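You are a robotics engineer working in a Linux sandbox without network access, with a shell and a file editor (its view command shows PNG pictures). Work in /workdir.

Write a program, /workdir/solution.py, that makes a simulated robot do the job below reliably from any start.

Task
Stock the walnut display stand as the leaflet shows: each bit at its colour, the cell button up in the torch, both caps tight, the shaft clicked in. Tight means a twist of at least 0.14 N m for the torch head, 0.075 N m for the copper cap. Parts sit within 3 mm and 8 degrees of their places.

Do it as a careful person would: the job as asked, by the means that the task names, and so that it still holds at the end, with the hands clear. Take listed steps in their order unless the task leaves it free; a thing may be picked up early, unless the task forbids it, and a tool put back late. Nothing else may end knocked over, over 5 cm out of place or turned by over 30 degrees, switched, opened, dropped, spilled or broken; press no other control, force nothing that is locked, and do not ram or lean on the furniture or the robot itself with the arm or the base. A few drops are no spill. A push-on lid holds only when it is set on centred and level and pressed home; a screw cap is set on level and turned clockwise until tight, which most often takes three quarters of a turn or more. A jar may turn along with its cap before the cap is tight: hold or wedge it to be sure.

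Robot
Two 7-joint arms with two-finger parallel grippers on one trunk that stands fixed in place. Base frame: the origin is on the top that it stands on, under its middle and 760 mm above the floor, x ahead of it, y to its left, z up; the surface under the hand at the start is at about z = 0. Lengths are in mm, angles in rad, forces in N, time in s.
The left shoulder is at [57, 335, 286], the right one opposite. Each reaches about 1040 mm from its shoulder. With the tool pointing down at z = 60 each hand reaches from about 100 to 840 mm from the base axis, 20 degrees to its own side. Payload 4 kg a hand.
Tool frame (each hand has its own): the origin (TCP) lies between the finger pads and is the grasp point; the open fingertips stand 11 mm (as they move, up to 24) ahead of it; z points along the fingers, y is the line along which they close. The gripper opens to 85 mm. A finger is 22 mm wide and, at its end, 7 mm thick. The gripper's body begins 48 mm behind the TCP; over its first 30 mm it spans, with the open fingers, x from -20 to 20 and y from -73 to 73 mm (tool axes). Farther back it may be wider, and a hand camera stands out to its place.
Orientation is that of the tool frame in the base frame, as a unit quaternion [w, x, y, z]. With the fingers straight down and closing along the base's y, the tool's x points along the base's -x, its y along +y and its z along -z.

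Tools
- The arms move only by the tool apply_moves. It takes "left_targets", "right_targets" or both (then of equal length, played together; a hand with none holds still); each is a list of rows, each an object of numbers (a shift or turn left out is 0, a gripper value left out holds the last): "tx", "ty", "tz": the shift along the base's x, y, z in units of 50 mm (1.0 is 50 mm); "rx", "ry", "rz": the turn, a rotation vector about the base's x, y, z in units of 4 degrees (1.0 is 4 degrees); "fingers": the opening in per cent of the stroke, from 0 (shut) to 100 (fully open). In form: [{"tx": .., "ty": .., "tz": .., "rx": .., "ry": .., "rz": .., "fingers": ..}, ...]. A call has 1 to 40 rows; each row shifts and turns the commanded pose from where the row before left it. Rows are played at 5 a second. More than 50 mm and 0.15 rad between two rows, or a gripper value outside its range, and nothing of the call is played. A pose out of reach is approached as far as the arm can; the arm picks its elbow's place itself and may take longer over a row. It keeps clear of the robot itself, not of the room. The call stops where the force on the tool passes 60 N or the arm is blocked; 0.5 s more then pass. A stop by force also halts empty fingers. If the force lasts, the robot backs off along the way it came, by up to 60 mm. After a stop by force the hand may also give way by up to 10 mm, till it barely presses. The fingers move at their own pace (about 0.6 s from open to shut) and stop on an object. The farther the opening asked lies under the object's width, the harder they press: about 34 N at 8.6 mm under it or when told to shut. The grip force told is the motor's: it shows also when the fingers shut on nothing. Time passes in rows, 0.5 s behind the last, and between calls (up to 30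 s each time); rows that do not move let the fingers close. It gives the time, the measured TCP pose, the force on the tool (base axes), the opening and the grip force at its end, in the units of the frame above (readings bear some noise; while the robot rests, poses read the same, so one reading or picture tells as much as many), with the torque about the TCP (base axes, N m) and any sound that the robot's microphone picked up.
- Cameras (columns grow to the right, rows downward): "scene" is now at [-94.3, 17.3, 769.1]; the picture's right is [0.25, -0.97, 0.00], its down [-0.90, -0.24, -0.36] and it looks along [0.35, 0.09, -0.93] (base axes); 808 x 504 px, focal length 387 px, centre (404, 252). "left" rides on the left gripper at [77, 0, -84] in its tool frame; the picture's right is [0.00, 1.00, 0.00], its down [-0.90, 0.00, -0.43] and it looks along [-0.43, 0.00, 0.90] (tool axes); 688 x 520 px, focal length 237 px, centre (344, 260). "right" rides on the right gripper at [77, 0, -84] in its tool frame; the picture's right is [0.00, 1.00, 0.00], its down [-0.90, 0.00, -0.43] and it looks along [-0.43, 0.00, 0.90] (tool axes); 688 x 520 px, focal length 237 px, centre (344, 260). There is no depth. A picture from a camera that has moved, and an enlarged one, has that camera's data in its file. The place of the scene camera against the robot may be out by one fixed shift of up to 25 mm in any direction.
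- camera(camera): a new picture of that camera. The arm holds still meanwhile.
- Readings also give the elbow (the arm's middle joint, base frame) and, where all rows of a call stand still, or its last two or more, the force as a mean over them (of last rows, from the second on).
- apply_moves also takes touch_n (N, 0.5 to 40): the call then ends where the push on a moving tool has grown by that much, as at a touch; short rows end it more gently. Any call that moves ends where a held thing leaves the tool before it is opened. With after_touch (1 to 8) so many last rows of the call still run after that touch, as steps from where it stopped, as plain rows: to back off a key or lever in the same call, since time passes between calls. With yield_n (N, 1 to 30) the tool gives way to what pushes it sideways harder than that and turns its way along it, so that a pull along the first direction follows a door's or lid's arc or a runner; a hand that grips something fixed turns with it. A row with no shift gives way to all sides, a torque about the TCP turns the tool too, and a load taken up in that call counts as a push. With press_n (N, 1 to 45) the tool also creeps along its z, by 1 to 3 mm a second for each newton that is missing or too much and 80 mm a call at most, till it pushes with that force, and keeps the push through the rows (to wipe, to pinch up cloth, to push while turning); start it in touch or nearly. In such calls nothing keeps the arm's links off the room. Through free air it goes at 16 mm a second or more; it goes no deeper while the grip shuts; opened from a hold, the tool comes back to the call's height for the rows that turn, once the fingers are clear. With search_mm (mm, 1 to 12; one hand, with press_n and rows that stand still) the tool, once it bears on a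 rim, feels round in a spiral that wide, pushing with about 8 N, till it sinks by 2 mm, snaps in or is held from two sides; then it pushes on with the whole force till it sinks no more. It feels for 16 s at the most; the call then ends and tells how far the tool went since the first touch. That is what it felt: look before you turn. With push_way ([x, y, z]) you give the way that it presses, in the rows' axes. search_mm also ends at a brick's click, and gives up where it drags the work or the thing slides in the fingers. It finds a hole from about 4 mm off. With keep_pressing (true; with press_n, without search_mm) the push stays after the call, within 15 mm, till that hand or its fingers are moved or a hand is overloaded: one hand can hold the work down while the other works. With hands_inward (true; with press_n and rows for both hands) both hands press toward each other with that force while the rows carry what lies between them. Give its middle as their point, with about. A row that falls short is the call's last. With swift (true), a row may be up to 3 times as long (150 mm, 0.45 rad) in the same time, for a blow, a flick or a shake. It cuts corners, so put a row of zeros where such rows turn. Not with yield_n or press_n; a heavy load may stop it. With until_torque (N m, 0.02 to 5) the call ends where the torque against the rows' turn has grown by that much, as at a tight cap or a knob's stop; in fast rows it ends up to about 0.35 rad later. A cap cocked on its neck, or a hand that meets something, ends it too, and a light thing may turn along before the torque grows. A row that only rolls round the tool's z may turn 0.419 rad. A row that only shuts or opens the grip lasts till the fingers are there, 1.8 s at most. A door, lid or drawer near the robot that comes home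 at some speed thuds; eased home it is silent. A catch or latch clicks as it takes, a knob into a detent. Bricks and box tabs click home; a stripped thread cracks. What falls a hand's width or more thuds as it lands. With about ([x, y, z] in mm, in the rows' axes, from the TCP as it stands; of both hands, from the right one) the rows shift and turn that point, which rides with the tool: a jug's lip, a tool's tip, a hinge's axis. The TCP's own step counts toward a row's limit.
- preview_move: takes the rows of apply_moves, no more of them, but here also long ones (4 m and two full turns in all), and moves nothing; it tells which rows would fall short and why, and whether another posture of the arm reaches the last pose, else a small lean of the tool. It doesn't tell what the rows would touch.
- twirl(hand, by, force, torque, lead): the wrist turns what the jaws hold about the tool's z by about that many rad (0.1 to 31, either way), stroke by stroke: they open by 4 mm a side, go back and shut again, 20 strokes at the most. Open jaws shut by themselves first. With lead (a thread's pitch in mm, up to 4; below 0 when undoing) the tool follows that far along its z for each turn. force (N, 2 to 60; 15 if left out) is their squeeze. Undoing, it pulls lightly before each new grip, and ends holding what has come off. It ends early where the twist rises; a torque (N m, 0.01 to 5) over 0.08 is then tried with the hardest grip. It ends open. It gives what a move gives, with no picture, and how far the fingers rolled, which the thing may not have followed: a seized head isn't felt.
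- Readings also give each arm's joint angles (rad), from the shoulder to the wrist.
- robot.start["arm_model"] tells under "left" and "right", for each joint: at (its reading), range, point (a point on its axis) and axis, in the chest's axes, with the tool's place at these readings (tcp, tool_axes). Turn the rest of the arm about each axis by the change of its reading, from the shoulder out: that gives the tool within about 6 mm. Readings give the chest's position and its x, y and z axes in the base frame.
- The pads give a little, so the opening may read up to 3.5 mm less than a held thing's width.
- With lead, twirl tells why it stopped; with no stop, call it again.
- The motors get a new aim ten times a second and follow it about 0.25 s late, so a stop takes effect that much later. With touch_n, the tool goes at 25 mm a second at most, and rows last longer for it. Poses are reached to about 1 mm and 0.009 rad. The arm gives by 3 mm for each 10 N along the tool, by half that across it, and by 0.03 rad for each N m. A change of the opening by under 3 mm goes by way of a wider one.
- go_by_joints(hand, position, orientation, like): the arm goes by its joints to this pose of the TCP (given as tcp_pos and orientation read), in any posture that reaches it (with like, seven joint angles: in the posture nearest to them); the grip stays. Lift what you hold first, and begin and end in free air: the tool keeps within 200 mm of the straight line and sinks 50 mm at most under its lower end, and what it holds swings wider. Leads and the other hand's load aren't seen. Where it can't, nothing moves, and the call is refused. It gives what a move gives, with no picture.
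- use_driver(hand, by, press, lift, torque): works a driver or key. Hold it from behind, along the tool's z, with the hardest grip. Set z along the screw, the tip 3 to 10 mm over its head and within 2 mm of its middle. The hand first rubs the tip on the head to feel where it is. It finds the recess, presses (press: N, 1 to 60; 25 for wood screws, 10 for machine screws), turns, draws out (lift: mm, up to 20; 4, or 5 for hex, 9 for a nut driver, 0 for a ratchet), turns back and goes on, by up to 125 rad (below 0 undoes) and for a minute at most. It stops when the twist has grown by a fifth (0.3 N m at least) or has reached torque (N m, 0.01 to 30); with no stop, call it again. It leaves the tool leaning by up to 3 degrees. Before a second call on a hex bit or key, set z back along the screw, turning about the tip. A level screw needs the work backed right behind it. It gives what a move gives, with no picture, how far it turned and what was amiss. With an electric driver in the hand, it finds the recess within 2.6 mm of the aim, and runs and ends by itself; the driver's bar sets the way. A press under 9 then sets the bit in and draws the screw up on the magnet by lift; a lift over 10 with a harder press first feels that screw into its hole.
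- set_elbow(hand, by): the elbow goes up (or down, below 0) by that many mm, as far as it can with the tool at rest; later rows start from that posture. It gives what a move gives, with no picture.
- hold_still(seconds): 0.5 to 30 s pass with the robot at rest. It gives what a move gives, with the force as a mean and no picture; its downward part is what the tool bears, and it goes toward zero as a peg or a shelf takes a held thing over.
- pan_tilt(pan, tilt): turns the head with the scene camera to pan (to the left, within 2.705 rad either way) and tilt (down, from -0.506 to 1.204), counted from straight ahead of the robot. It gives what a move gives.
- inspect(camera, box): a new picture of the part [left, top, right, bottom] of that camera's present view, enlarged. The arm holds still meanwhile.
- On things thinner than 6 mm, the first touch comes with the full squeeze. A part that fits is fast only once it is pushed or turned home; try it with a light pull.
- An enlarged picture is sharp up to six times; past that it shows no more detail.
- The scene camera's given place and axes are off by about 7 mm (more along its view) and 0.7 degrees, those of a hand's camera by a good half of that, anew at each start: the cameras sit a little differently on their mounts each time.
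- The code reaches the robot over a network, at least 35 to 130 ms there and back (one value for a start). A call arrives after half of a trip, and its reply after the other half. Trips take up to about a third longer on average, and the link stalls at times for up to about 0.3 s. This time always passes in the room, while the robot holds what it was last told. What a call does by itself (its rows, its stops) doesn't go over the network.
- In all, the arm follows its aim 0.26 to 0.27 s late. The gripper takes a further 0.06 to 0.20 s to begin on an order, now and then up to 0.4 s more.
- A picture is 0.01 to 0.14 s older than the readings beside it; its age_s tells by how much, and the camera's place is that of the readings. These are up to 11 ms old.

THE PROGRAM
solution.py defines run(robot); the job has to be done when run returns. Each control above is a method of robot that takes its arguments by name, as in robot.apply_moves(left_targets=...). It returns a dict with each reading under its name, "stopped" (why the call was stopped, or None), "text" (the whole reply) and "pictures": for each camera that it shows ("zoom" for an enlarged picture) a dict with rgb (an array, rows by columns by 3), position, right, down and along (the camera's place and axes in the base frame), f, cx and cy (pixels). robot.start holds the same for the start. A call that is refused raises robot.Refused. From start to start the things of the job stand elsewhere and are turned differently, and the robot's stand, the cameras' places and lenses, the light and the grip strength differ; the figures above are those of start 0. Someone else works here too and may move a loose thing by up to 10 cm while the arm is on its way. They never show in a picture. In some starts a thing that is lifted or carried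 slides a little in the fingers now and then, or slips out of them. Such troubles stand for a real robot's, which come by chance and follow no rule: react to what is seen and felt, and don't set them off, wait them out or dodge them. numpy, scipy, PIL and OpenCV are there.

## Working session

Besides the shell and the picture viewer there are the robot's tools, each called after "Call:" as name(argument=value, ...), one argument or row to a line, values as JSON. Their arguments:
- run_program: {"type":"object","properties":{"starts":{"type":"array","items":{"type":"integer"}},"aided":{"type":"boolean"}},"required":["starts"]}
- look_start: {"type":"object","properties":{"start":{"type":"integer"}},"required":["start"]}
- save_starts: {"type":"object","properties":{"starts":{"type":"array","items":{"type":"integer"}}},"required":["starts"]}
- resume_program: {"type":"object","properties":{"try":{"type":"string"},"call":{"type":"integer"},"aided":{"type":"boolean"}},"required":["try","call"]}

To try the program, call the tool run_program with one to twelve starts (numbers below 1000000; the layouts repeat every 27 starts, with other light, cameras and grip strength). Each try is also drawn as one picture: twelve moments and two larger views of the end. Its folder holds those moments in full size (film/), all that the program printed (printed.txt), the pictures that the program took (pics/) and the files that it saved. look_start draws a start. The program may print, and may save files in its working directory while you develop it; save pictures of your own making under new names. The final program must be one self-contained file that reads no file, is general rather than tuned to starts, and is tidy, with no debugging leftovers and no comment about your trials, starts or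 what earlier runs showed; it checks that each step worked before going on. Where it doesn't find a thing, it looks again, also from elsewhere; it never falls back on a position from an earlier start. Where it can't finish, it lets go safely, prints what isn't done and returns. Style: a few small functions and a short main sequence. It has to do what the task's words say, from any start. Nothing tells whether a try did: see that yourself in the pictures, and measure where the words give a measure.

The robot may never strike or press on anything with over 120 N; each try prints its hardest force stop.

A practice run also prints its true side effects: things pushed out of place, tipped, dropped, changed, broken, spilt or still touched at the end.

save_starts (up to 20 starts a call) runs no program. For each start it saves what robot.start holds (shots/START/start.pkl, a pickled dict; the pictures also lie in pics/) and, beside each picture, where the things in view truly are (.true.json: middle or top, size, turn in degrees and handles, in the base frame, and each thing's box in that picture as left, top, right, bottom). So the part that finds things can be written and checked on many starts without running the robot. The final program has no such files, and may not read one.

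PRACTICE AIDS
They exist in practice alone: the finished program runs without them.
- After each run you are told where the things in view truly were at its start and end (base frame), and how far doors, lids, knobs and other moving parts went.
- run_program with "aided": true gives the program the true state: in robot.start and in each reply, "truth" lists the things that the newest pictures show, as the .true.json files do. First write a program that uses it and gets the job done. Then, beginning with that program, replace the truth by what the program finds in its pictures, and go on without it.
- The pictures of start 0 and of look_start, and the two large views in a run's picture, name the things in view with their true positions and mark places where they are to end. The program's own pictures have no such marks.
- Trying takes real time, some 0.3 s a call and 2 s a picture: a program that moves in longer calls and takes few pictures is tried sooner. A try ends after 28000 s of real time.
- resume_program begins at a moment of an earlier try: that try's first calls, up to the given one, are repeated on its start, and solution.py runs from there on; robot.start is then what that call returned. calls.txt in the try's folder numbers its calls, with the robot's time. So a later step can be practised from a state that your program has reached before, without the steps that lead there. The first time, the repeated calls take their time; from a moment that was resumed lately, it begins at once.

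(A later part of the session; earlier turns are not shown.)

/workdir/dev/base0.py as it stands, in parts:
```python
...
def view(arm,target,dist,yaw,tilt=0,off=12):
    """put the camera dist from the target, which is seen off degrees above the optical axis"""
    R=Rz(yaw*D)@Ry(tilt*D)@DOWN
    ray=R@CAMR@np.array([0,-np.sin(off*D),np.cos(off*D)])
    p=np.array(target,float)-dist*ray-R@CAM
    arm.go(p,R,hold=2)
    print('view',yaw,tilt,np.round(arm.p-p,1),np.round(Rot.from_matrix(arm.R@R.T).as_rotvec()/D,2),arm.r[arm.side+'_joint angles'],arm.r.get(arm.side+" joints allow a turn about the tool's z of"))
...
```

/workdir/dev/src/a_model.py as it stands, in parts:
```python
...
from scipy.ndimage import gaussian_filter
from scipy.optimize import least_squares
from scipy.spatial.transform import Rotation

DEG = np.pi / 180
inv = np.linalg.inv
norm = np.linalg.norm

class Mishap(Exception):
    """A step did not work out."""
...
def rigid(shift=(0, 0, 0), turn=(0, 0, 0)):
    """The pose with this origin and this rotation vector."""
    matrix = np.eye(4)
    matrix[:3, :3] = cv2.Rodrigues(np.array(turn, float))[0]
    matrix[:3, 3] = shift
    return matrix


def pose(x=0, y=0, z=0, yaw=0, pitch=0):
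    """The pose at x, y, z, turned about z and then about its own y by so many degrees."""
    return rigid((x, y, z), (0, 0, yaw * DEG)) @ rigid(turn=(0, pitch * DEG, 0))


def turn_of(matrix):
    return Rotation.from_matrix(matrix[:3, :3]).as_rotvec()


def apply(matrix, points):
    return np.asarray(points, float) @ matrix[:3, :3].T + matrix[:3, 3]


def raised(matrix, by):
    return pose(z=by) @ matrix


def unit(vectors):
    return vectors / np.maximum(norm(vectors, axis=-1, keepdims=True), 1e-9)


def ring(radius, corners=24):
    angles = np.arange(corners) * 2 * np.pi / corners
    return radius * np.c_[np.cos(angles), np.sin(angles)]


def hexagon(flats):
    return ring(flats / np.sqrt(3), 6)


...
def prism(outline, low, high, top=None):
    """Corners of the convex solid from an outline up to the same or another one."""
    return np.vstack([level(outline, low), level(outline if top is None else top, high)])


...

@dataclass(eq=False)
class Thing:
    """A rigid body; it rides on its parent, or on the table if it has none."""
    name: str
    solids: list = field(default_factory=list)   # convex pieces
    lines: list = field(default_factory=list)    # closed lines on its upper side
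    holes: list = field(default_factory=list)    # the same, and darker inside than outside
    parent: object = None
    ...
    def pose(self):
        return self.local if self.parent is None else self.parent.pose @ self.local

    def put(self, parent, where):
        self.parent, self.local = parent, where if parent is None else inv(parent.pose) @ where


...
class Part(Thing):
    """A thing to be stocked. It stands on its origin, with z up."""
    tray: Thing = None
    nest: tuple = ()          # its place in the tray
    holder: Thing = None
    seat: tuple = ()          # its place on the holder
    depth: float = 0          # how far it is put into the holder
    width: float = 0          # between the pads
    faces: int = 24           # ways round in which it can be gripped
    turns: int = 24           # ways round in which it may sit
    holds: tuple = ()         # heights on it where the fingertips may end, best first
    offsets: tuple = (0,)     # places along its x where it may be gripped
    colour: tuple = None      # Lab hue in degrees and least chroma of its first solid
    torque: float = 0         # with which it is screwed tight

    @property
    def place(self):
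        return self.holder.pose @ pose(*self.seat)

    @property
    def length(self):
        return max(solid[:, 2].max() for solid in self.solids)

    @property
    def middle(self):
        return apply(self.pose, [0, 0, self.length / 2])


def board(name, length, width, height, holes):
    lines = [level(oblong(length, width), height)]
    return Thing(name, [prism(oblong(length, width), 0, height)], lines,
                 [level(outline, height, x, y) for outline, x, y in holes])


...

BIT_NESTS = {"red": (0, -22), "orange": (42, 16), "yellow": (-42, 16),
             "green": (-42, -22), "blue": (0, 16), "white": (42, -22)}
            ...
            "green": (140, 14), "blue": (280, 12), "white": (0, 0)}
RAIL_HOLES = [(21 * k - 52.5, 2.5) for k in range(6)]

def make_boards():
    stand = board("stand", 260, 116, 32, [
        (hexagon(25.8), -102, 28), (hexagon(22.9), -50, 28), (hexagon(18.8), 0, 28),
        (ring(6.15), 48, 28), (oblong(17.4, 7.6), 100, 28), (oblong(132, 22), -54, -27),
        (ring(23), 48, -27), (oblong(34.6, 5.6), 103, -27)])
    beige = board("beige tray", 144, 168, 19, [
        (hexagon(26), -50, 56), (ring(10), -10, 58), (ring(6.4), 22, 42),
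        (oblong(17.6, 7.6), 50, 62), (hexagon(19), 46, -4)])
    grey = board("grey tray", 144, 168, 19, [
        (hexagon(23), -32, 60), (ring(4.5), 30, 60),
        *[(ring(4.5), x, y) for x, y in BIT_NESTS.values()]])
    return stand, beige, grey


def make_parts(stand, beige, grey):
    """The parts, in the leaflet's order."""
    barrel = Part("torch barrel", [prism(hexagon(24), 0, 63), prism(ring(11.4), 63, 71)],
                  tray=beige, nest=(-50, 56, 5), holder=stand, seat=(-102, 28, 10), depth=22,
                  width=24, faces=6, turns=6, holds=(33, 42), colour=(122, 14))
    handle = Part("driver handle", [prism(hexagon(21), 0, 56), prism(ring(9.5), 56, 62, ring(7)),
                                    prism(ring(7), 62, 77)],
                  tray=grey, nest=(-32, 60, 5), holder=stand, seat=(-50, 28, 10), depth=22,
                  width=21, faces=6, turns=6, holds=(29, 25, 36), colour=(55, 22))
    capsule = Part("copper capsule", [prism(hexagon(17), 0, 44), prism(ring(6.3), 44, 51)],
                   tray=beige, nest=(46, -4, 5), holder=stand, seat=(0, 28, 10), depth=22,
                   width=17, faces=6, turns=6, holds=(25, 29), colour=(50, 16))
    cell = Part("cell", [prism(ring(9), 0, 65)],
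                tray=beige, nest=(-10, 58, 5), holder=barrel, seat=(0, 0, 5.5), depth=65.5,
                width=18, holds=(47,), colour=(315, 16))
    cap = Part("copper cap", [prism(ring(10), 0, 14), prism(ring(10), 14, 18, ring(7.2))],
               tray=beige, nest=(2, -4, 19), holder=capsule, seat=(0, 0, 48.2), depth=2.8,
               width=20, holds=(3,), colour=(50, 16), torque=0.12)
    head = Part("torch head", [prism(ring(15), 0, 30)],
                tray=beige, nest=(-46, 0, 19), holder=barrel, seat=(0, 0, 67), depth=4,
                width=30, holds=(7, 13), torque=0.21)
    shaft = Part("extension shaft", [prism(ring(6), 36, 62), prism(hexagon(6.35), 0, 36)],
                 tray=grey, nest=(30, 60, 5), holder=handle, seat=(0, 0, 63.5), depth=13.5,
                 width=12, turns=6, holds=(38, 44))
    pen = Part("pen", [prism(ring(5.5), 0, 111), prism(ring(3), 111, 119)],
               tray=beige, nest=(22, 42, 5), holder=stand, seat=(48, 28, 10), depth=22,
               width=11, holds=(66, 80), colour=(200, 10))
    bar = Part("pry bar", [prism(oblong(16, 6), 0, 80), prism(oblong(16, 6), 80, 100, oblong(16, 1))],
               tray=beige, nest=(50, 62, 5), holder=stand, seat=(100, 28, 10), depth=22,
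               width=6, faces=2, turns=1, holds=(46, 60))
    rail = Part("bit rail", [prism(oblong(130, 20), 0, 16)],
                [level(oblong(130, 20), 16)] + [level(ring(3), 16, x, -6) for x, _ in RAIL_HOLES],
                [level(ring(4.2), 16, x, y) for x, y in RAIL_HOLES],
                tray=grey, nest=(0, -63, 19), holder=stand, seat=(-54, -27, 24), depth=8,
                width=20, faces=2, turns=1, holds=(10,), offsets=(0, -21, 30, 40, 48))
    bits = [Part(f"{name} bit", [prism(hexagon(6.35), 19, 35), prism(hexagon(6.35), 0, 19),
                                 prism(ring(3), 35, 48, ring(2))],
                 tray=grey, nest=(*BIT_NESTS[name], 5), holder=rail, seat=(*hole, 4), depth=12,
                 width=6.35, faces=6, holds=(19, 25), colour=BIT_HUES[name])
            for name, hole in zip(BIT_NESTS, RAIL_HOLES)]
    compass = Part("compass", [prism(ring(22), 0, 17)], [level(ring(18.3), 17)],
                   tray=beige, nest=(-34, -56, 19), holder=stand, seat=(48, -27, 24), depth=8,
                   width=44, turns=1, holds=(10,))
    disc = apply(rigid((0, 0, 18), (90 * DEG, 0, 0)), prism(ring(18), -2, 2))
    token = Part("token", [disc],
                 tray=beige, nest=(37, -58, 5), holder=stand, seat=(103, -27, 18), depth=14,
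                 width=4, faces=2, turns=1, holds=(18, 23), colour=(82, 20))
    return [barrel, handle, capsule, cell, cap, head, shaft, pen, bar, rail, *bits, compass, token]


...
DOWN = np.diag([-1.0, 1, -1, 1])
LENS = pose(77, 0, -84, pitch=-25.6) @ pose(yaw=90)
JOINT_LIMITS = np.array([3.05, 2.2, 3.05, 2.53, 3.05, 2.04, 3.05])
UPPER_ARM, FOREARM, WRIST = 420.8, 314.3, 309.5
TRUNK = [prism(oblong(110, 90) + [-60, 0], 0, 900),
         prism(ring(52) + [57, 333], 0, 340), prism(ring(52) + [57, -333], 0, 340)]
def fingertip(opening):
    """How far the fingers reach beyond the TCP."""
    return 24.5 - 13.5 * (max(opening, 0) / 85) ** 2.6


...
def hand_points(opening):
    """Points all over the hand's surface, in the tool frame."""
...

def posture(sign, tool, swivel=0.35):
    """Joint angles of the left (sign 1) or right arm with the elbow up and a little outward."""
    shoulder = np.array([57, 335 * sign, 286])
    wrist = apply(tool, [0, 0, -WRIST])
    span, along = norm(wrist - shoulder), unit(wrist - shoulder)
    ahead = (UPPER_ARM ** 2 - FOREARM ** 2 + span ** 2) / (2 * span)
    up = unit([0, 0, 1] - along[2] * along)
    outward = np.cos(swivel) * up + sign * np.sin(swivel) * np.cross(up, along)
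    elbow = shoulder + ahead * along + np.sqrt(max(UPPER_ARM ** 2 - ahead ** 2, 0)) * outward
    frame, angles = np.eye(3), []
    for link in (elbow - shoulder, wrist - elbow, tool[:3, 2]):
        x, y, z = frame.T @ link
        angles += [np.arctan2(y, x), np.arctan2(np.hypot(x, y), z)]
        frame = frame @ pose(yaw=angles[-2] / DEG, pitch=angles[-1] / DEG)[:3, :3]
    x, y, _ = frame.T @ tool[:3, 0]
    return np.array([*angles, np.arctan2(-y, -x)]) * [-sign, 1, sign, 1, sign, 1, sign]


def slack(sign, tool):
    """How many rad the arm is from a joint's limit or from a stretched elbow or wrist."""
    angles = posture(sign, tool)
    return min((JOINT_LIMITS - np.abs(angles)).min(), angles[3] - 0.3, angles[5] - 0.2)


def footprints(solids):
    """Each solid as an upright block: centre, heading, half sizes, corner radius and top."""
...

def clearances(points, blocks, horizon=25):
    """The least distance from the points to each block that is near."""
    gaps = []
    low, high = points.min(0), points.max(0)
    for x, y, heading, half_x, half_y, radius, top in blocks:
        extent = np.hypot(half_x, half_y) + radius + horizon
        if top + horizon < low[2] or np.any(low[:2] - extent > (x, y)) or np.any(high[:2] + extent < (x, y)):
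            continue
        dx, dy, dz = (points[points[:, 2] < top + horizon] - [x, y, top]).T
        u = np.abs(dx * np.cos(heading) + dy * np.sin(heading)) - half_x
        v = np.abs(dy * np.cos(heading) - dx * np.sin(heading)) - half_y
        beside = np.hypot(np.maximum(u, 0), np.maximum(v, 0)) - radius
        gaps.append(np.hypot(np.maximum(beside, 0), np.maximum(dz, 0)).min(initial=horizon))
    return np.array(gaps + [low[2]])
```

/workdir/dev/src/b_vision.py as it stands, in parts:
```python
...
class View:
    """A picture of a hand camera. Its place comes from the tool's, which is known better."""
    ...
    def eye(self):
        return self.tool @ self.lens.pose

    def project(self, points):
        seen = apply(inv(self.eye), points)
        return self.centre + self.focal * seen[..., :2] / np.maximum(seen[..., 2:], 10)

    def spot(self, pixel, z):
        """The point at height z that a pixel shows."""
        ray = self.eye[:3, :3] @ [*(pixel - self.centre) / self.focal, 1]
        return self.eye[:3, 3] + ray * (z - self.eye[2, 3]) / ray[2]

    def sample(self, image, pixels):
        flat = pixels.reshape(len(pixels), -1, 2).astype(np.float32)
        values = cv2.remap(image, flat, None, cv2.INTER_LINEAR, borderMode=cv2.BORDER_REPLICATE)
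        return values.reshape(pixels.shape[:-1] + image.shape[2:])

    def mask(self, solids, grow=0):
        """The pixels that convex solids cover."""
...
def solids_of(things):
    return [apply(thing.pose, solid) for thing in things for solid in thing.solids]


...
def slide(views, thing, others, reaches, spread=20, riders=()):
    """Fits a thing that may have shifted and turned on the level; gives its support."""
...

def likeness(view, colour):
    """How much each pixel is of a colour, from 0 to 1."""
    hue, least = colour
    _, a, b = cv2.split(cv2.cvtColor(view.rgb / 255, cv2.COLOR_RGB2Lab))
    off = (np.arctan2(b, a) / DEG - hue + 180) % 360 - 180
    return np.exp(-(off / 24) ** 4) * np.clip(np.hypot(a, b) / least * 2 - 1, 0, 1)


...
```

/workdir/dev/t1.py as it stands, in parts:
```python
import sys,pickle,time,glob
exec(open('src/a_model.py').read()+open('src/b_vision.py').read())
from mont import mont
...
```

View /tmp/m.png

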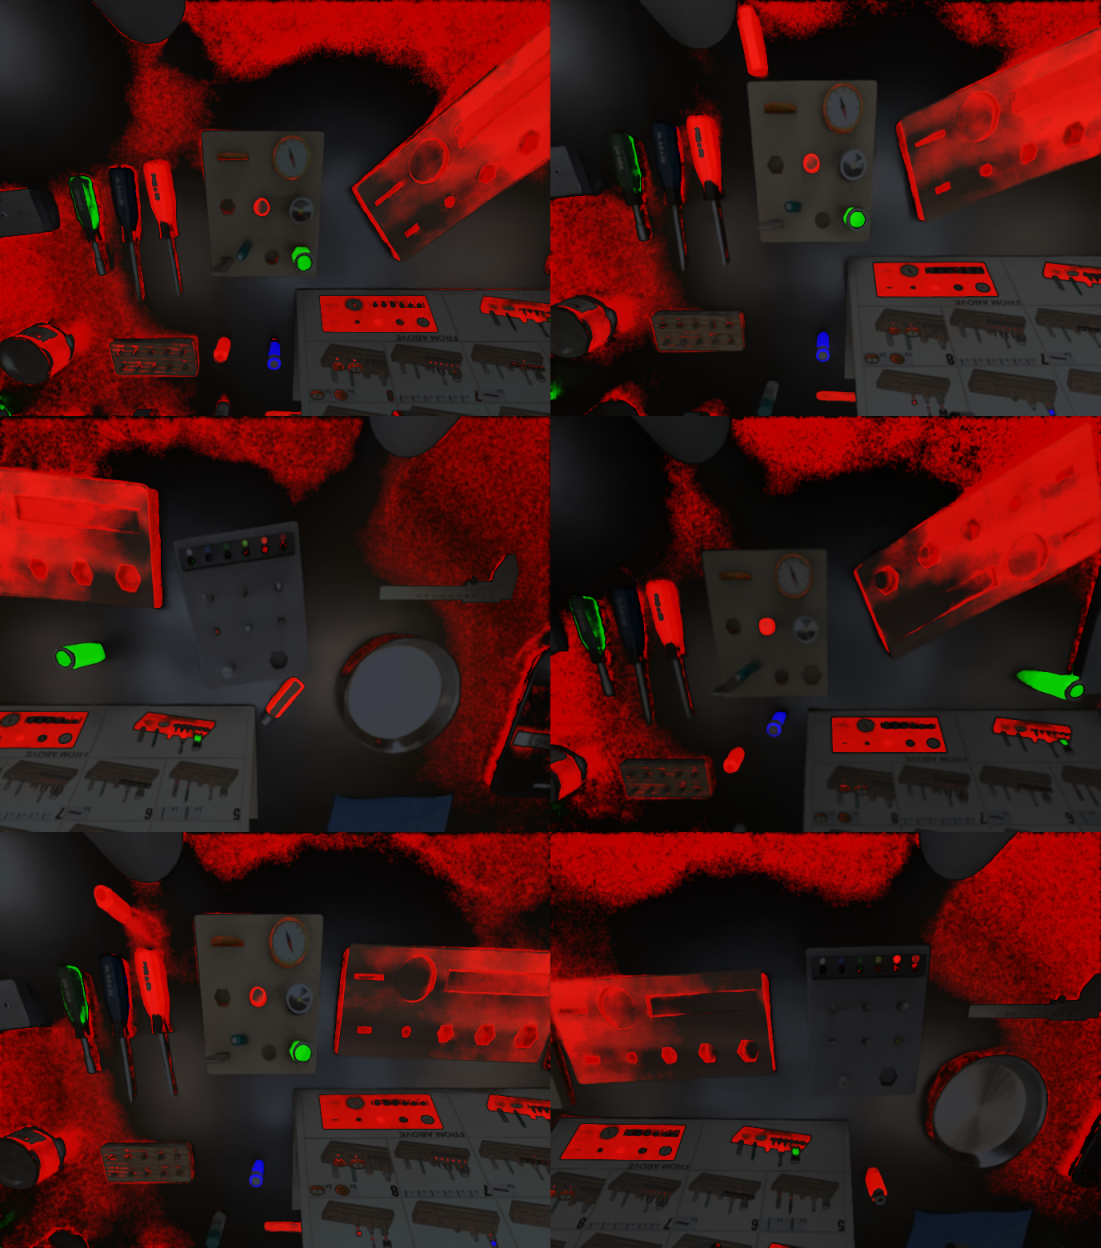

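```bash
cd /workdir/dev; df -h /workdir | tail -1; ls ../runs/008_start0/pics | head -4; sed -n '1,6p;40,44p' ../runs/008_start0/calls.txt | cut -c1-220; grep -m3 -i "snap\|twist\|stop=[^N]" ../runs/008_start0/printed.txt | cut -c1-520; grep -i "twirl" ../runs/008_start0/printed.txt | cut -c1-900
python3 - <<'E'
s=open('src/b_vision.py').read()
a=s.index('def likeness')
s=s[:a]+'''def colours(view):
    """Hue in degrees, saturation and value of each pixel; dark pixels count as pale."""
    return cv2.cvtColor((view.rgb * view.lens.gains + 30).astype(np.float32) / 255, cv2.COLOR_RGB2HSV)


def likeness(view, colour):
    """How much each pixel is of a colour, from 0 to 1."""
    hue, leeway, least = colour
    hues, saturations, _ = cv2.split(colours(view))
    off = (hues - hue + 180) % 360 - 180
    return np.exp(-(off / leeway) ** 4) * np.clip((saturations - least) / 0.12 + 0.5, 0, 1)


def resting_poses(part):
    """The ways in which a part can rest on the table, with its first solid over the origin."""
    middle = part.solids[0].mean(0)
    lying = pose(z=part.width / 2, pitch=90) @ pose(yaw=90, z=-middle[2])
    return [pose()] + [pose(yaw=yaw) @ lying for yaw in range(0, 360, 12)]


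def contrast(view, like, part, search=0):
    """How much more of the part's colour its body shows than the band round it, and at what shift."""
    solids = solids_of([part])
    whole, body = view.mask(solids), view.mask(solids[:1])
    if body.sum() < 20:
        return 0, np.zeros(2)
    x, y, w, h = cv2.boundingRect(whole.astype(np.uint8))
    width = max(3, int(5 * view.focal / norm(part.middle - view.eye[:3, 3])))
    whole, body = (np.pad(mask[y:y + h, x:x + w], width).astype(np.float32) for mask in (whole, body))
    band = cv2.dilate(whole, np.ones((2 * width + 1,) * 2, np.uint8)) - whole
    pad = width + search
    patch = np.pad(like, pad)[y:y + h + 2 * pad, x:x + w + 2 * pad]
    scores = cv2.matchTemplate(patch, body / body.sum() - 1.5 * band / band.sum(), cv2.TM_CCORR)
    _, best, _, where = cv2.minMaxLoc(scores)
    return best, np.array(where) - search


def loose_guesses(view, part, others):
    """Per patch of the part's colour on the table: a score, and poses that would explain it."""
    like = likeness(view, part.colour) * ~view.mask(solids_of(others), 1)
    patches = cv2.morphologyEx((like > 0.5).astype(np.uint8), cv2.MORPH_CLOSE, np.ones((3, 3), np.uint8))
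    _, _, boxes, centres = cv2.connectedComponentsWithStats(patches)
    for area, centre in zip(boxes[1:, 4], centres[1:]):
        x, y, _ = view.spot(centre, 15)
        across = np.sqrt(area) * apply(inv(view.eye), [x, y, 15])[2] / view.focal
        if not (0.5 * part.width < across < 4 * part.width and 40 < x < 640 and abs(y) < 600):
            continue
        guesses = []
        for rest in resting_poses(part):
            z = apply(rest, part.solids[0].mean(0))[2]
            part.put(None, pose(*view.spot(centre, z)[:2]) @ rest)
            score, shift = contrast(view, like, part, int(view.focal / 35))
            guesses.append((score, pose(*view.spot(centre + shift, z)[:2]) @ rest))
        lying = max(guesses[1:], key=lambda guess: guess[0])
        turned = lying[1] @ pose(z=2 * part.solids[0][:, 2].mean()) @ rigid(turn=(0, np.pi, 0))
        yield max(guesses[0][0], lying[0]), [guesses[0][1], lying[1], turned]


def fit_loose(views, part, others, guesses):
    """Gives the part the best pose near the guesses; tells how well edges and colour bear it out."""
    like, fits = likeness(views[0], part.colour), []
    for guess in guesses:
        for yaw in (0, 20, -20) if part.faces == 6 and guess[2, 2] > 0.9 else (0,):
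            part.put(None, guess @ pose(yaw=yaw))
            fits.append((slide(views, part, others, (5, 3, 1.5, 1), 6), part.pose))
    edges, part.local = max(fits, key=lambda fit: fit[0])
    return edges, contrast(views[0], like, part)[0]


def side_colour(view, part):
    """The colour of the side of a part's first solid that faces the camera, as a point in a plane."""
    centre = apply(part.pose, part.solids[0].mean(0))
    toward = unit((view.eye[:3, 3] - centre) * [1, 1, 0])
    return spot_colour(view, centre + toward * part.width / 2 + np.outer(np.arange(-6, 3), [0, 0, 1]))


def spot_colour(view, points):
    hue, saturation, _ = view.sample(colours(view), view.project(points)).T
    tint = np.minimum(saturation / 0.3, 1) * np.exp(1j * hue * DEG)
    return np.median(tint.real) + 1j * np.median(tint.imag)


'''
open('src/b_vision.py','w').write(s)
s=open('src/a_model.py').read()
s=s.replace("colour=(122, 14)","colour=(82, 26, 0.28)").replace("colour=(55, 22)","colour=(25, 15, 0.42)").replace("holds=(25, 29), colour=(50, 16)","holds=(25, 29), colour=(20, 15, 0.4)").replace("colour=(315, 16)","colour=(272, 30, 0.2)").replace("colour=(50, 16), torque","colour=(18, 15, 0.35), torque").replace("colour=(200, 10)","colour=(182, 25, 0.25)").replace("colour=(82, 20)","colour=(42, 15, 0.42)")
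s=s.replace("# Lab hue in degrees and least chroma of its first solid","# of its first solid: hue and leeway in degrees, least saturation")
s=s.replace('''    torque: float = 0         # with which it is screwed tight
''','''    force: float = 10         # with which it is pressed home
    torque: float = 0         # with which it is screwed tight
''').replace("turns=6, holds=(38, 44))","turns=6, holds=(38, 44), force=22)")
a=s.index('BIT_NESTS = '); b=s.index('RAIL_HOLES = ')
s=s[:a]+'''BIT_NESTS = [(x, y) for y in (-22, 16) for x in (-42, 0, 42)]
'''+s[b:]
s=s.replace("BIT_NESTS.values()","BIT_NESTS")
a=s.index('    bits = [Part('); b=s.index('    compass = Part')
s=s[:a]+'''    bit = [prism(hexagon(6.35), 19, 35), prism(hexagon(6.35), 0, 19), prism(ring(3), 35, 48, ring(2))]
    bits = [Part(f"{name} bit", bit, tray=grey, nest=(*nest, 5), holder=rail, seat=(*hole, 4), depth=12,
                 width=6.35, faces=6, holds=(19, 25))
            for name, nest, hole in zip(("red", "orange", "yellow", "green", "blue", "white"),
                                        BIT_NESTS, RAIL_HOLES)]
'''+s[b:]
s=s.replace("from scipy.optimize import least_squares","from scipy.optimize import least_squares, linear_sum_assignment")
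s=s.replace('''def board(name,''','''@dataclass(eq=False)
class Lens(Thing):
    """A hand's camera: its pose in the tool frame and what makes white look white in it."""
    gains: np.ndarray = 1.0


def board(name,''')
open('src/a_model.py','w').write(s)
E
```

```text
/dev/vda        252G  1.8G   80G   3% /
000_left.json
000_left.png
000_right.json
000_right.png
1 3.6 s apply_moves
2 5.9 s apply_moves
3 8.5 s apply_moves
4 8.7 s inspect
5 10.9 s apply_moves
6 14.4 s apply_moves
40 102.5 s apply_moves
41 106.0 s apply_moves
42 106.8 s apply_moves
43 108.7 s apply_moves
44 110.0 s apply_moves
search         t=130.1 p=[279.6  67.2  71.3] F=[-0.3, -0.8, 0.5] mF=[-0.6, 0.76, 5.36] M=[-0.02, 0.0, 0.0] o=20.6 g=33.5 stop=stopped in row 3 (left hand): it sank and bears again, or is held from two sides; the commanded pose is now the measured one ['the left tool went since the first touch: [0.0, 2.0, 0.2]', 'stopped in row 3 (left hand): it sank and bears again, or is held from two sides; the commanded pose is now the measured one']
twirl          t=307.5 p=[276.2  15.6  80.6] F=[-0.4, -0.1, 0.3] mF=[-0.07, -0.05, 0.05] M=[-0.02, 0.02, 0.0] o=30.2 g=0.1 stop=the twist at the wrist rose to the torque asked for ['fingers rolled: 6.789', 'strokes: 5', 'stopped: the twist at the wrist rose to the torque asked for']
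twirl          t=345.4 p=[280.5  64.9 161.4] F=[-0.9, -0.3, -0.7] mF=[0.24, 0.05, -0.46] M=[0.01, 0.02, -0.02] o=30.0 g=33.2 stop=the wrist has no room to roll ['fingers rolled: 0.0', 'strokes: 0', 'stopped: the wrist has no room to roll']
twirl          t=267.8 p=[276.5  15.6  82.5] F=[0.0, -0.2, 0.2] mF=[0.11, -0.01, 0.04] M=[0.01, -0.03, 0.0] o=30.7 g=0.1 stop=None ['fingers rolled: 12.008', 'strokes: 5']
twirl          t=307.5 p=[276.2  15.6  80.6] F=[-0.4, -0.1, 0.3] mF=[-0.07, -0.05, 0.05] M=[-0.02, 0.02, 0.0] o=30.2 g=0.1 stop=the twist at the wrist rose to the torque asked for ['fingers rolled: 6.789', 'strokes: 5', 'stopped: the twist at the wrist rose to the torque asked for']
twirl          t=345.4 p=[280.5  64.9 161.4] F=[-0.9, -0.3, -0.7] mF=[0.24, 0.05, -0.46] M=[0.01, 0.02, -0.02] o=30.0 g=33.2 stop=the wrist has no room to roll ['fingers rolled: 0.0', 'strokes: 0', 'stopped: the wrist has no room to roll']
twirl          t=347.6 p=[280.5  64.9 161.4] F=[-0.1, 1.0, -0.5] mF=[-0.09, 0.02, -0.4] M=[-0.01, 0.0, -0.01] o=30.0 g=33.0 stop=the wrist has no room to roll ['fingers rolled: 0.0', 'strokes: 0', 'stopped: the wrist has no room to roll']
```

```bash
cd /workdir/dev/src; cat > c_motion.py <<'E'
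# ---------------------------------------------------------------- moving a hand

def path(start, end, step=48, whole_turns=0):
    """Poses from start to end, a row apart: a straight line, a swing of the tool's z and a roll."""
    axis = np.cross(start[:3, 2], end[:3, 2])
    swing = unit(axis) * np.arctan2(norm(axis), start[:3, 2] @ end[:3, 2])
    roll = turn_of(inv(rigid(turn=swing) @ start) @ end)[2] + 2 * np.pi * whole_turns
    shift = (end - start)[:3, 3]
    count = int(np.ceil(max(norm(shift) / step, np.hypot(norm(swing), roll) / 0.145) - 0.01))
    poses = []
    for share in np.arange(1, count + 1) / max(count, 1):
        poses.append(rigid(turn=swing * share) @ start @ rigid(turn=(0, 0, roll * share)))
        poses[-1][:3, 3] = start[:3, 3] + shift * share
    return poses


def rows_through(poses):
    keys = "tx", "ty", "tz", "rx", "ry", "rz"
    return [dict(zip(keys, map(float, [*(b - a)[:3, 3] / 50, *turn_of(b @ inv(a)) / (4 * DEG)])))
            for a, b in zip(poses, poses[1:])]


class Hand:
    """One arm with its gripper and camera. aim is the pose that it was last told to take."""

    def __init__(self, robot, side):
        self.robot, self.side, self.sign = robot, side, 1 if side == "left" else -1
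        self.lens = Lens(side + " camera", local=LENS)
        self.reply, self.load = robot.start, None
        self.aim = self.pose

    def reading(self, name):
        return self.reply[f"{self.side}_{name}"]

    @property
    def pose(self):
        w, *xyz = self.reading("orientation")
        return rigid(self.reading("tcp_pos"), Rotation.from_quat([*xyz, w]).as_rotvec())

    @property
    def opening(self):
        return self.reading("opening")

    def call(self, control, **arguments):
        """Uses a control; the aim is drawn toward the pose read, or set to it after a stop."""
        self.reply = getattr(self.robot, control)(**arguments)
        off = inv(self.aim) @ self.pose
        if self.reply["stopped"] or norm(off[:3, 3]) > 2 or norm(turn_of(off)) > 0.02:
            self.aim = self.pose
        elif control != "apply_moves":
            self.aim = self.aim @ rigid(off[:3, 3] / 2, turn_of(off) / 2)
        return self.reply["stopped"]

    def rows(self, rows, **guard):
        return self.call("apply_moves", **{self.side + "_targets": rows}, **guard)

    def play(self, poses, opening=None, **guard):
        """Goes through poses; tells why it stopped, if it did."""
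        for first in range(0, len(poses), 40):
            rows = rows_through([self.aim, *poses[first:first + 40]])
            if opening is not None:
                rows[0]["fingers"] = min(opening / 0.85, 100)
            self.aim = poses[first:first + 40][-1]
            if self.rows(rows, **guard):
                return self.reply["stopped"]
        return None

    def move(self, target, step=48, **guard):
        return self.play(path(self.aim, target, step), **guard)

    def grip(self, opening):
        self.rows([{"fingers": min(opening / 0.85, 100)}])

    def press(self, force, **search):
        self.rows([{"tz": 0}] * 3, press_n=force, push_way=[0, 0, -1], **search)
        self.aim = self.pose

    def is_at(self, target):
        off = inv(target) @ self.pose
        return norm(off[:3, 3]) < 4 and norm(turn_of(off)) < 0.04

    def can_follow(self, poses):
        text = self.robot.preview_move(**{self.side + "_targets": rows_through([self.aim, *poses])})["text"]
        return "fall short" not in text

    def by_joints(self, target):
        """Goes to a pose in free air and takes the usual posture there."""
        *xyz, w = Rotation.from_matrix(target[:3, :3]).as_quat()
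        try:
            self.aim = target
            self.call("go_by_joints", hand=self.side, position=target[:3, 3].tolist(),
                      orientation=[float(value) for value in (w, *xyz)], like=posture(self.sign, target).tolist())
        except self.robot.Refused:
            self.aim = self.pose

    def is_contorted(self):
        """Whether the elbow or the wrist has strayed from the usual posture."""
        angles, usual = np.array(self.reading("joint angles")), posture(self.sign, self.pose)
        return (norm(self.reading("elbow") - elbow_for(self.sign, self.pose)) > 110
                or np.abs(angles - usual)[[1, 3, 5]].max() > 0.6 or np.abs(angles - usual)[[0, 2, 4]].max() > 1.5)

    def way_round(self, target):
        """The whole turns to add to the shortest roll so that the wrist stays within its range."""
        wanted = self.sign * (posture(self.sign, target)[6] - self.reading("joint angles")[6])
        return round((wanted - turn_of(inv(self.aim) @ target)[2]) / (2 * np.pi))

    def picture(self, box):
        picture = self.robot.inspect(camera=self.side, box=[int(round(side)) for side in box])["pictures"]["zoom"]
        return View(picture, self.pose, self.lens, self.opening)

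    def look(self, point, half_width):
        """An enlarged picture of what lies round a point."""
        camera = self.robot.start["pictures"][self.side]
        x, y, z = apply(inv(self.pose @ self.lens.pose), point)
        size = np.array(camera["rgb"].shape[1::-1])
        half = size / 2 * np.clip(2 * camera["f"] * half_width / z / size[0], 1 / 6, 0.99)
        centre = np.clip([camera["cx"] + camera["f"] * x / z, camera["cy"] + camera["f"] * y / z], half, size - half)
        return self.picture([*centre - half, *centre + half])


def headroom(hand, poses, blocks):
    """How far the poses must rise for the hand and its load to pass over everything."""
    points = hand_points(round(hand.opening))[::3]
    if hand.load:
        points = np.vstack([points, *(apply(hand.load.local, solid) for solid in hand.load.solids)])
    swept = np.vstack([apply(where, points) for where in poses])
    rises = [CLUTTER_HEIGHT - swept[:, 2].min()]
    for block in blocks:
        low = swept[swept[:, 2] < block[-1] + 20]
        rises.append(block[-1] + 20 - low[distances(low, block)[0] < 28, 2].min(initial=np.inf))
    return max(rises)


def route(hand, target, blocks):
    """The two poses between which the hand crosses over to a target."""
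    ends = [hand.aim, target]
    lowest = min(end[2, 3] for end in ends)
    flat = [raised(end, lowest - end[2, 3]) for end in ends]
    height = lowest + headroom(hand, flat[:1] + path(*flat, whole_turns=hand.way_round(target)), blocks)
    return [raised(end, max(height - end[2, 3], 0)) for end in ends]


def travel(bench, hand, target, opening=None):
    """Takes a hand up, over and down to a pose in free air; the other hand makes room."""
    if bench.busy not in (None, hand):
        bench.park()
    bench.busy = hand
    blocks = bench.blocks()
    up, over = route(hand, target, blocks)
    if hand.is_contorted():
        hand.move(raised(up, 40))
        hand.by_joints(hand.aim)
        up, over = route(hand, target, blocks)
    poses = path(hand.aim, up) + path(up, over, whole_turns=hand.way_round(target)) + path(over, target)
    hand.play(poses, opening)
    hand.check_load()
    if not hand.is_at(target):
        up, over = (raised(end, 70) for end in route(hand, target, blocks))
        hand.move(up)
        hand.by_joints(over)
        if hand.is_at(over):
            hand.move(target)
        hand.check_load()
    if not hand.is_at(target):
        raise Mishap(f"the {hand.side} hand cannot get there")


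E
python3 - <<'E'
s=open('c_motion.py').read()
s=s.replace('''    def is_at(self, target):''','''    def check_load(self):
        """Notes the loss of what the hand should hold."""
        if self.load and self.opening < self.load.width / 2:
            part, self.load = self.load, None
            part.parent, part.local = None, None
            raise Mishap(f"the {part.name} slipped out of the fingers")

    def is_at(self, target):''')
open('c_motion.py','w').write(s)
s=open('a_model.py').read()
a=s.index('def posture('); b=s.index('    frame, angles = np.eye(3)')
s=s[:a]+'''def elbow_for(sign, tool, swivel=0.35):
    """Where the elbow of the left (sign 1) or right arm usually is: up and a little outward."""
    shoulder = SHOULDER * [1, sign, 1]
    reach = apply(tool, [0, 0, -WRIST]) - shoulder
    along = unit(reach)
    ahead = (UPPER_ARM ** 2 - FOREARM ** 2 + reach @ reach) / (2 * norm(reach))
    up = unit([0, 0, 1] - along[2] * along)
    outward = np.cos(swivel) * up + sign * np.sin(swivel) * np.cross(up, along)
    return shoulder + ahead * along + np.sqrt(max(UPPER_ARM ** 2 - ahead ** 2, 0)) * outward


def posture(sign, tool):
    """The arm's usual joint angles for a pose of the tool."""
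    shoulder, elbow, wrist = SHOULDER * [1, sign, 1], elbow_for(sign, tool), apply(tool, [0, 0, -WRIST])
'''+s[b:]
s=s.replace("UPPER_ARM, FOREARM, WRIST = 420.8, 314.3, 309.5","SHOULDER, UPPER_ARM, FOREARM, WRIST = np.array([57, 335, 286]), 420.8, 314.3, 309.5")
s=s.replace("DEG = np.pi / 180\n","DEG = np.pi / 180\nCLUTTER_HEIGHT = 110    # unknown things on the table are taken to be lower than this\n")
a=s.index('def clearances(')
s=s[:a]+'''def distances(points, block):
    """How far points are beside a block and above it."""
    x, y, heading, half_x, half_y, radius, top = block
    dx, dy, dz = (points - [x, y, top]).T
    u = np.abs(dx * np.cos(heading) + dy * np.sin(heading)) - half_x
    v = np.abs(dy * np.cos(heading) - dx * np.sin(heading)) - half_y
    return np.maximum(np.hypot(np.maximum(u, 0), np.maximum(v, 0)) - radius, 0), np.maximum(dz, 0)


def crowding(tool, opening, blocks, horizon=8):
    """0 if the hand has room in a pose, more as it gets tight, and infinite if it would touch."""
    points = apply(tool, hand_points(round(opening)))
    low, high = points.min(0), points.max(0)
    extents = np.hypot(blocks[:, 3:4], blocks[:, 4:5]) + blocks[:, 5:6] + horizon
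    near = np.all((low[:2] - extents < blocks[:, :2]) & (blocks[:, :2] < high[:2] + extents), axis=1)
    gaps = [low[2]]
    for block in blocks[near & (blocks[:, -1] + horizon > low[2])]:
        gaps.append(np.hypot(*distances(points[points[:, 2] < block[-1] + horizon], block)).min())
    return np.inf if min(gaps) < 1.2 else np.sum(np.maximum(horizon - np.array(gaps), 0) ** 2) / 16


'''
open('a_model.py','w').write(s)
E
cat > d_plan.py <<'E'
# ---------------------------------------------------------------- choosing a grasp

@dataclass
class Plan:
    hand: Hand
    grip: np.ndarray    # the tool's pose on the part
    span: float         # the part's width between the pads
    goal: np.ndarray    # the part's pose where it is let go
    depth: float        # how far it is then inside its holder


def grips(part):
    """Ways to hold a part as it rests: cost, the tool's pose on it, its span, and the hold."""
    up = inv(part.pose)[:3, 2]
    if up[2] > 0.9:
        angles = [(360 * k / part.faces, lean, (abs(lean) / 15) ** 1.5)
                  for k in range(part.faces) for lean in (0, 15, -15, 28, -28, 42, -42, 56)]
    else:
        top = np.arctan2(up[1], up[0]) / DEG
        angles = [(top + 90 - 90 * side, side * lean, abs(lean - 50) / 30)
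                  for side in (1, -1) for lean in (25, 33, 41, 49, 57, 65, 78, 90, 105, 120, 135)]
    for (around, lean, cost), (rank, hold), offset in itertools.product(angles, enumerate(part.holds), part.offsets):
        span = np.ptp(apply(pose(yaw=-around), part.solids[0])[:, 1])
        sine, cosine = np.sin(lean * DEG), np.cos(lean * DEG)
        if up[2] > 0.9:
            aside = -sine * min((part.solids[0][:, 2].max() - hold) / 3, 10)
        else:
            aside = np.sign(lean) * (11 * abs(cosine) - min(part.width / 2 - 1.8, 10))
        hold = hold if abs(lean) < 70 else part.length / 2 - 11
        tips = pose(offset, yaw=around) @ pose(aside, 0, hold + 11 * abs(sine), pitch=lean) @ DOWN
        yield cost + 0.7 * rank + abs(offset) / 30, tips @ pose(z=-fingertip(span)), span, hold


def strain(hand, tool):
    """0 if the arm takes a pose with ease, more as it gets awkward, and infinite if it cannot."""
    free = min(slack(hand.sign, tool), slack(hand.sign, raised(tool, 90)) + 0.05)
    return np.inf if free < 0.12 else 5 * max(0.45 - free, 0) + max(-hand.sign * tool[1, 3] - 30, 0) / 100


def choose_plan(bench, part, goals, depth, hands=None):
    """The easiest way to take a part to one of the goals and so far into it; None if there is none."""
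    blocks = np.vstack([bench.blocks(but=part), footprints(TRUNK)])
    costs = {}

    def cost_at(hand, tool, span):
        key = hand.side, round(span), np.round(tool * [30, 30, 30, 1]).astype(int).tobytes()
        if key not in costs:
            costs[key] = strain(hand, tool) + bench.bad_luck(hand, tool)
            if costs[key] < np.inf:
                costs[key] += crowding(tool, span + 9, blocks)
        return costs[key]

    best, least = None, np.inf
    for cost, grip, span, hold in sorted(grips(part), key=lambda option: option[0]):
        entered = min(depth, hold - 2) if part.holder.length_unused else depth
        for hand in hands or bench.hands:
            pick = part.pose @ grip
            sofar = cost + (hand is not bench.busy)
            if sofar >= least or sofar + cost_at(hand, pick, span) >= least:
                continue
            wrist = posture(hand.sign, pick)[6]
            sofar += cost_at(hand, pick, span) + 0.2 * abs(wrist - hand.reading("joint angles")[6])
            for goal in (raised(goal, depth - entered) for goal in goals):
                total = sofar + cost_at(hand, goal @ grip, span)
                if total < least:
                    total += 0.2 * abs(wrist - posture(hand.sign, goal @ grip)[6])
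                if total < least:
                    best, least = Plan(hand, grip, span, goal, entered), total
    return best


E

```

```text
(no output)
```

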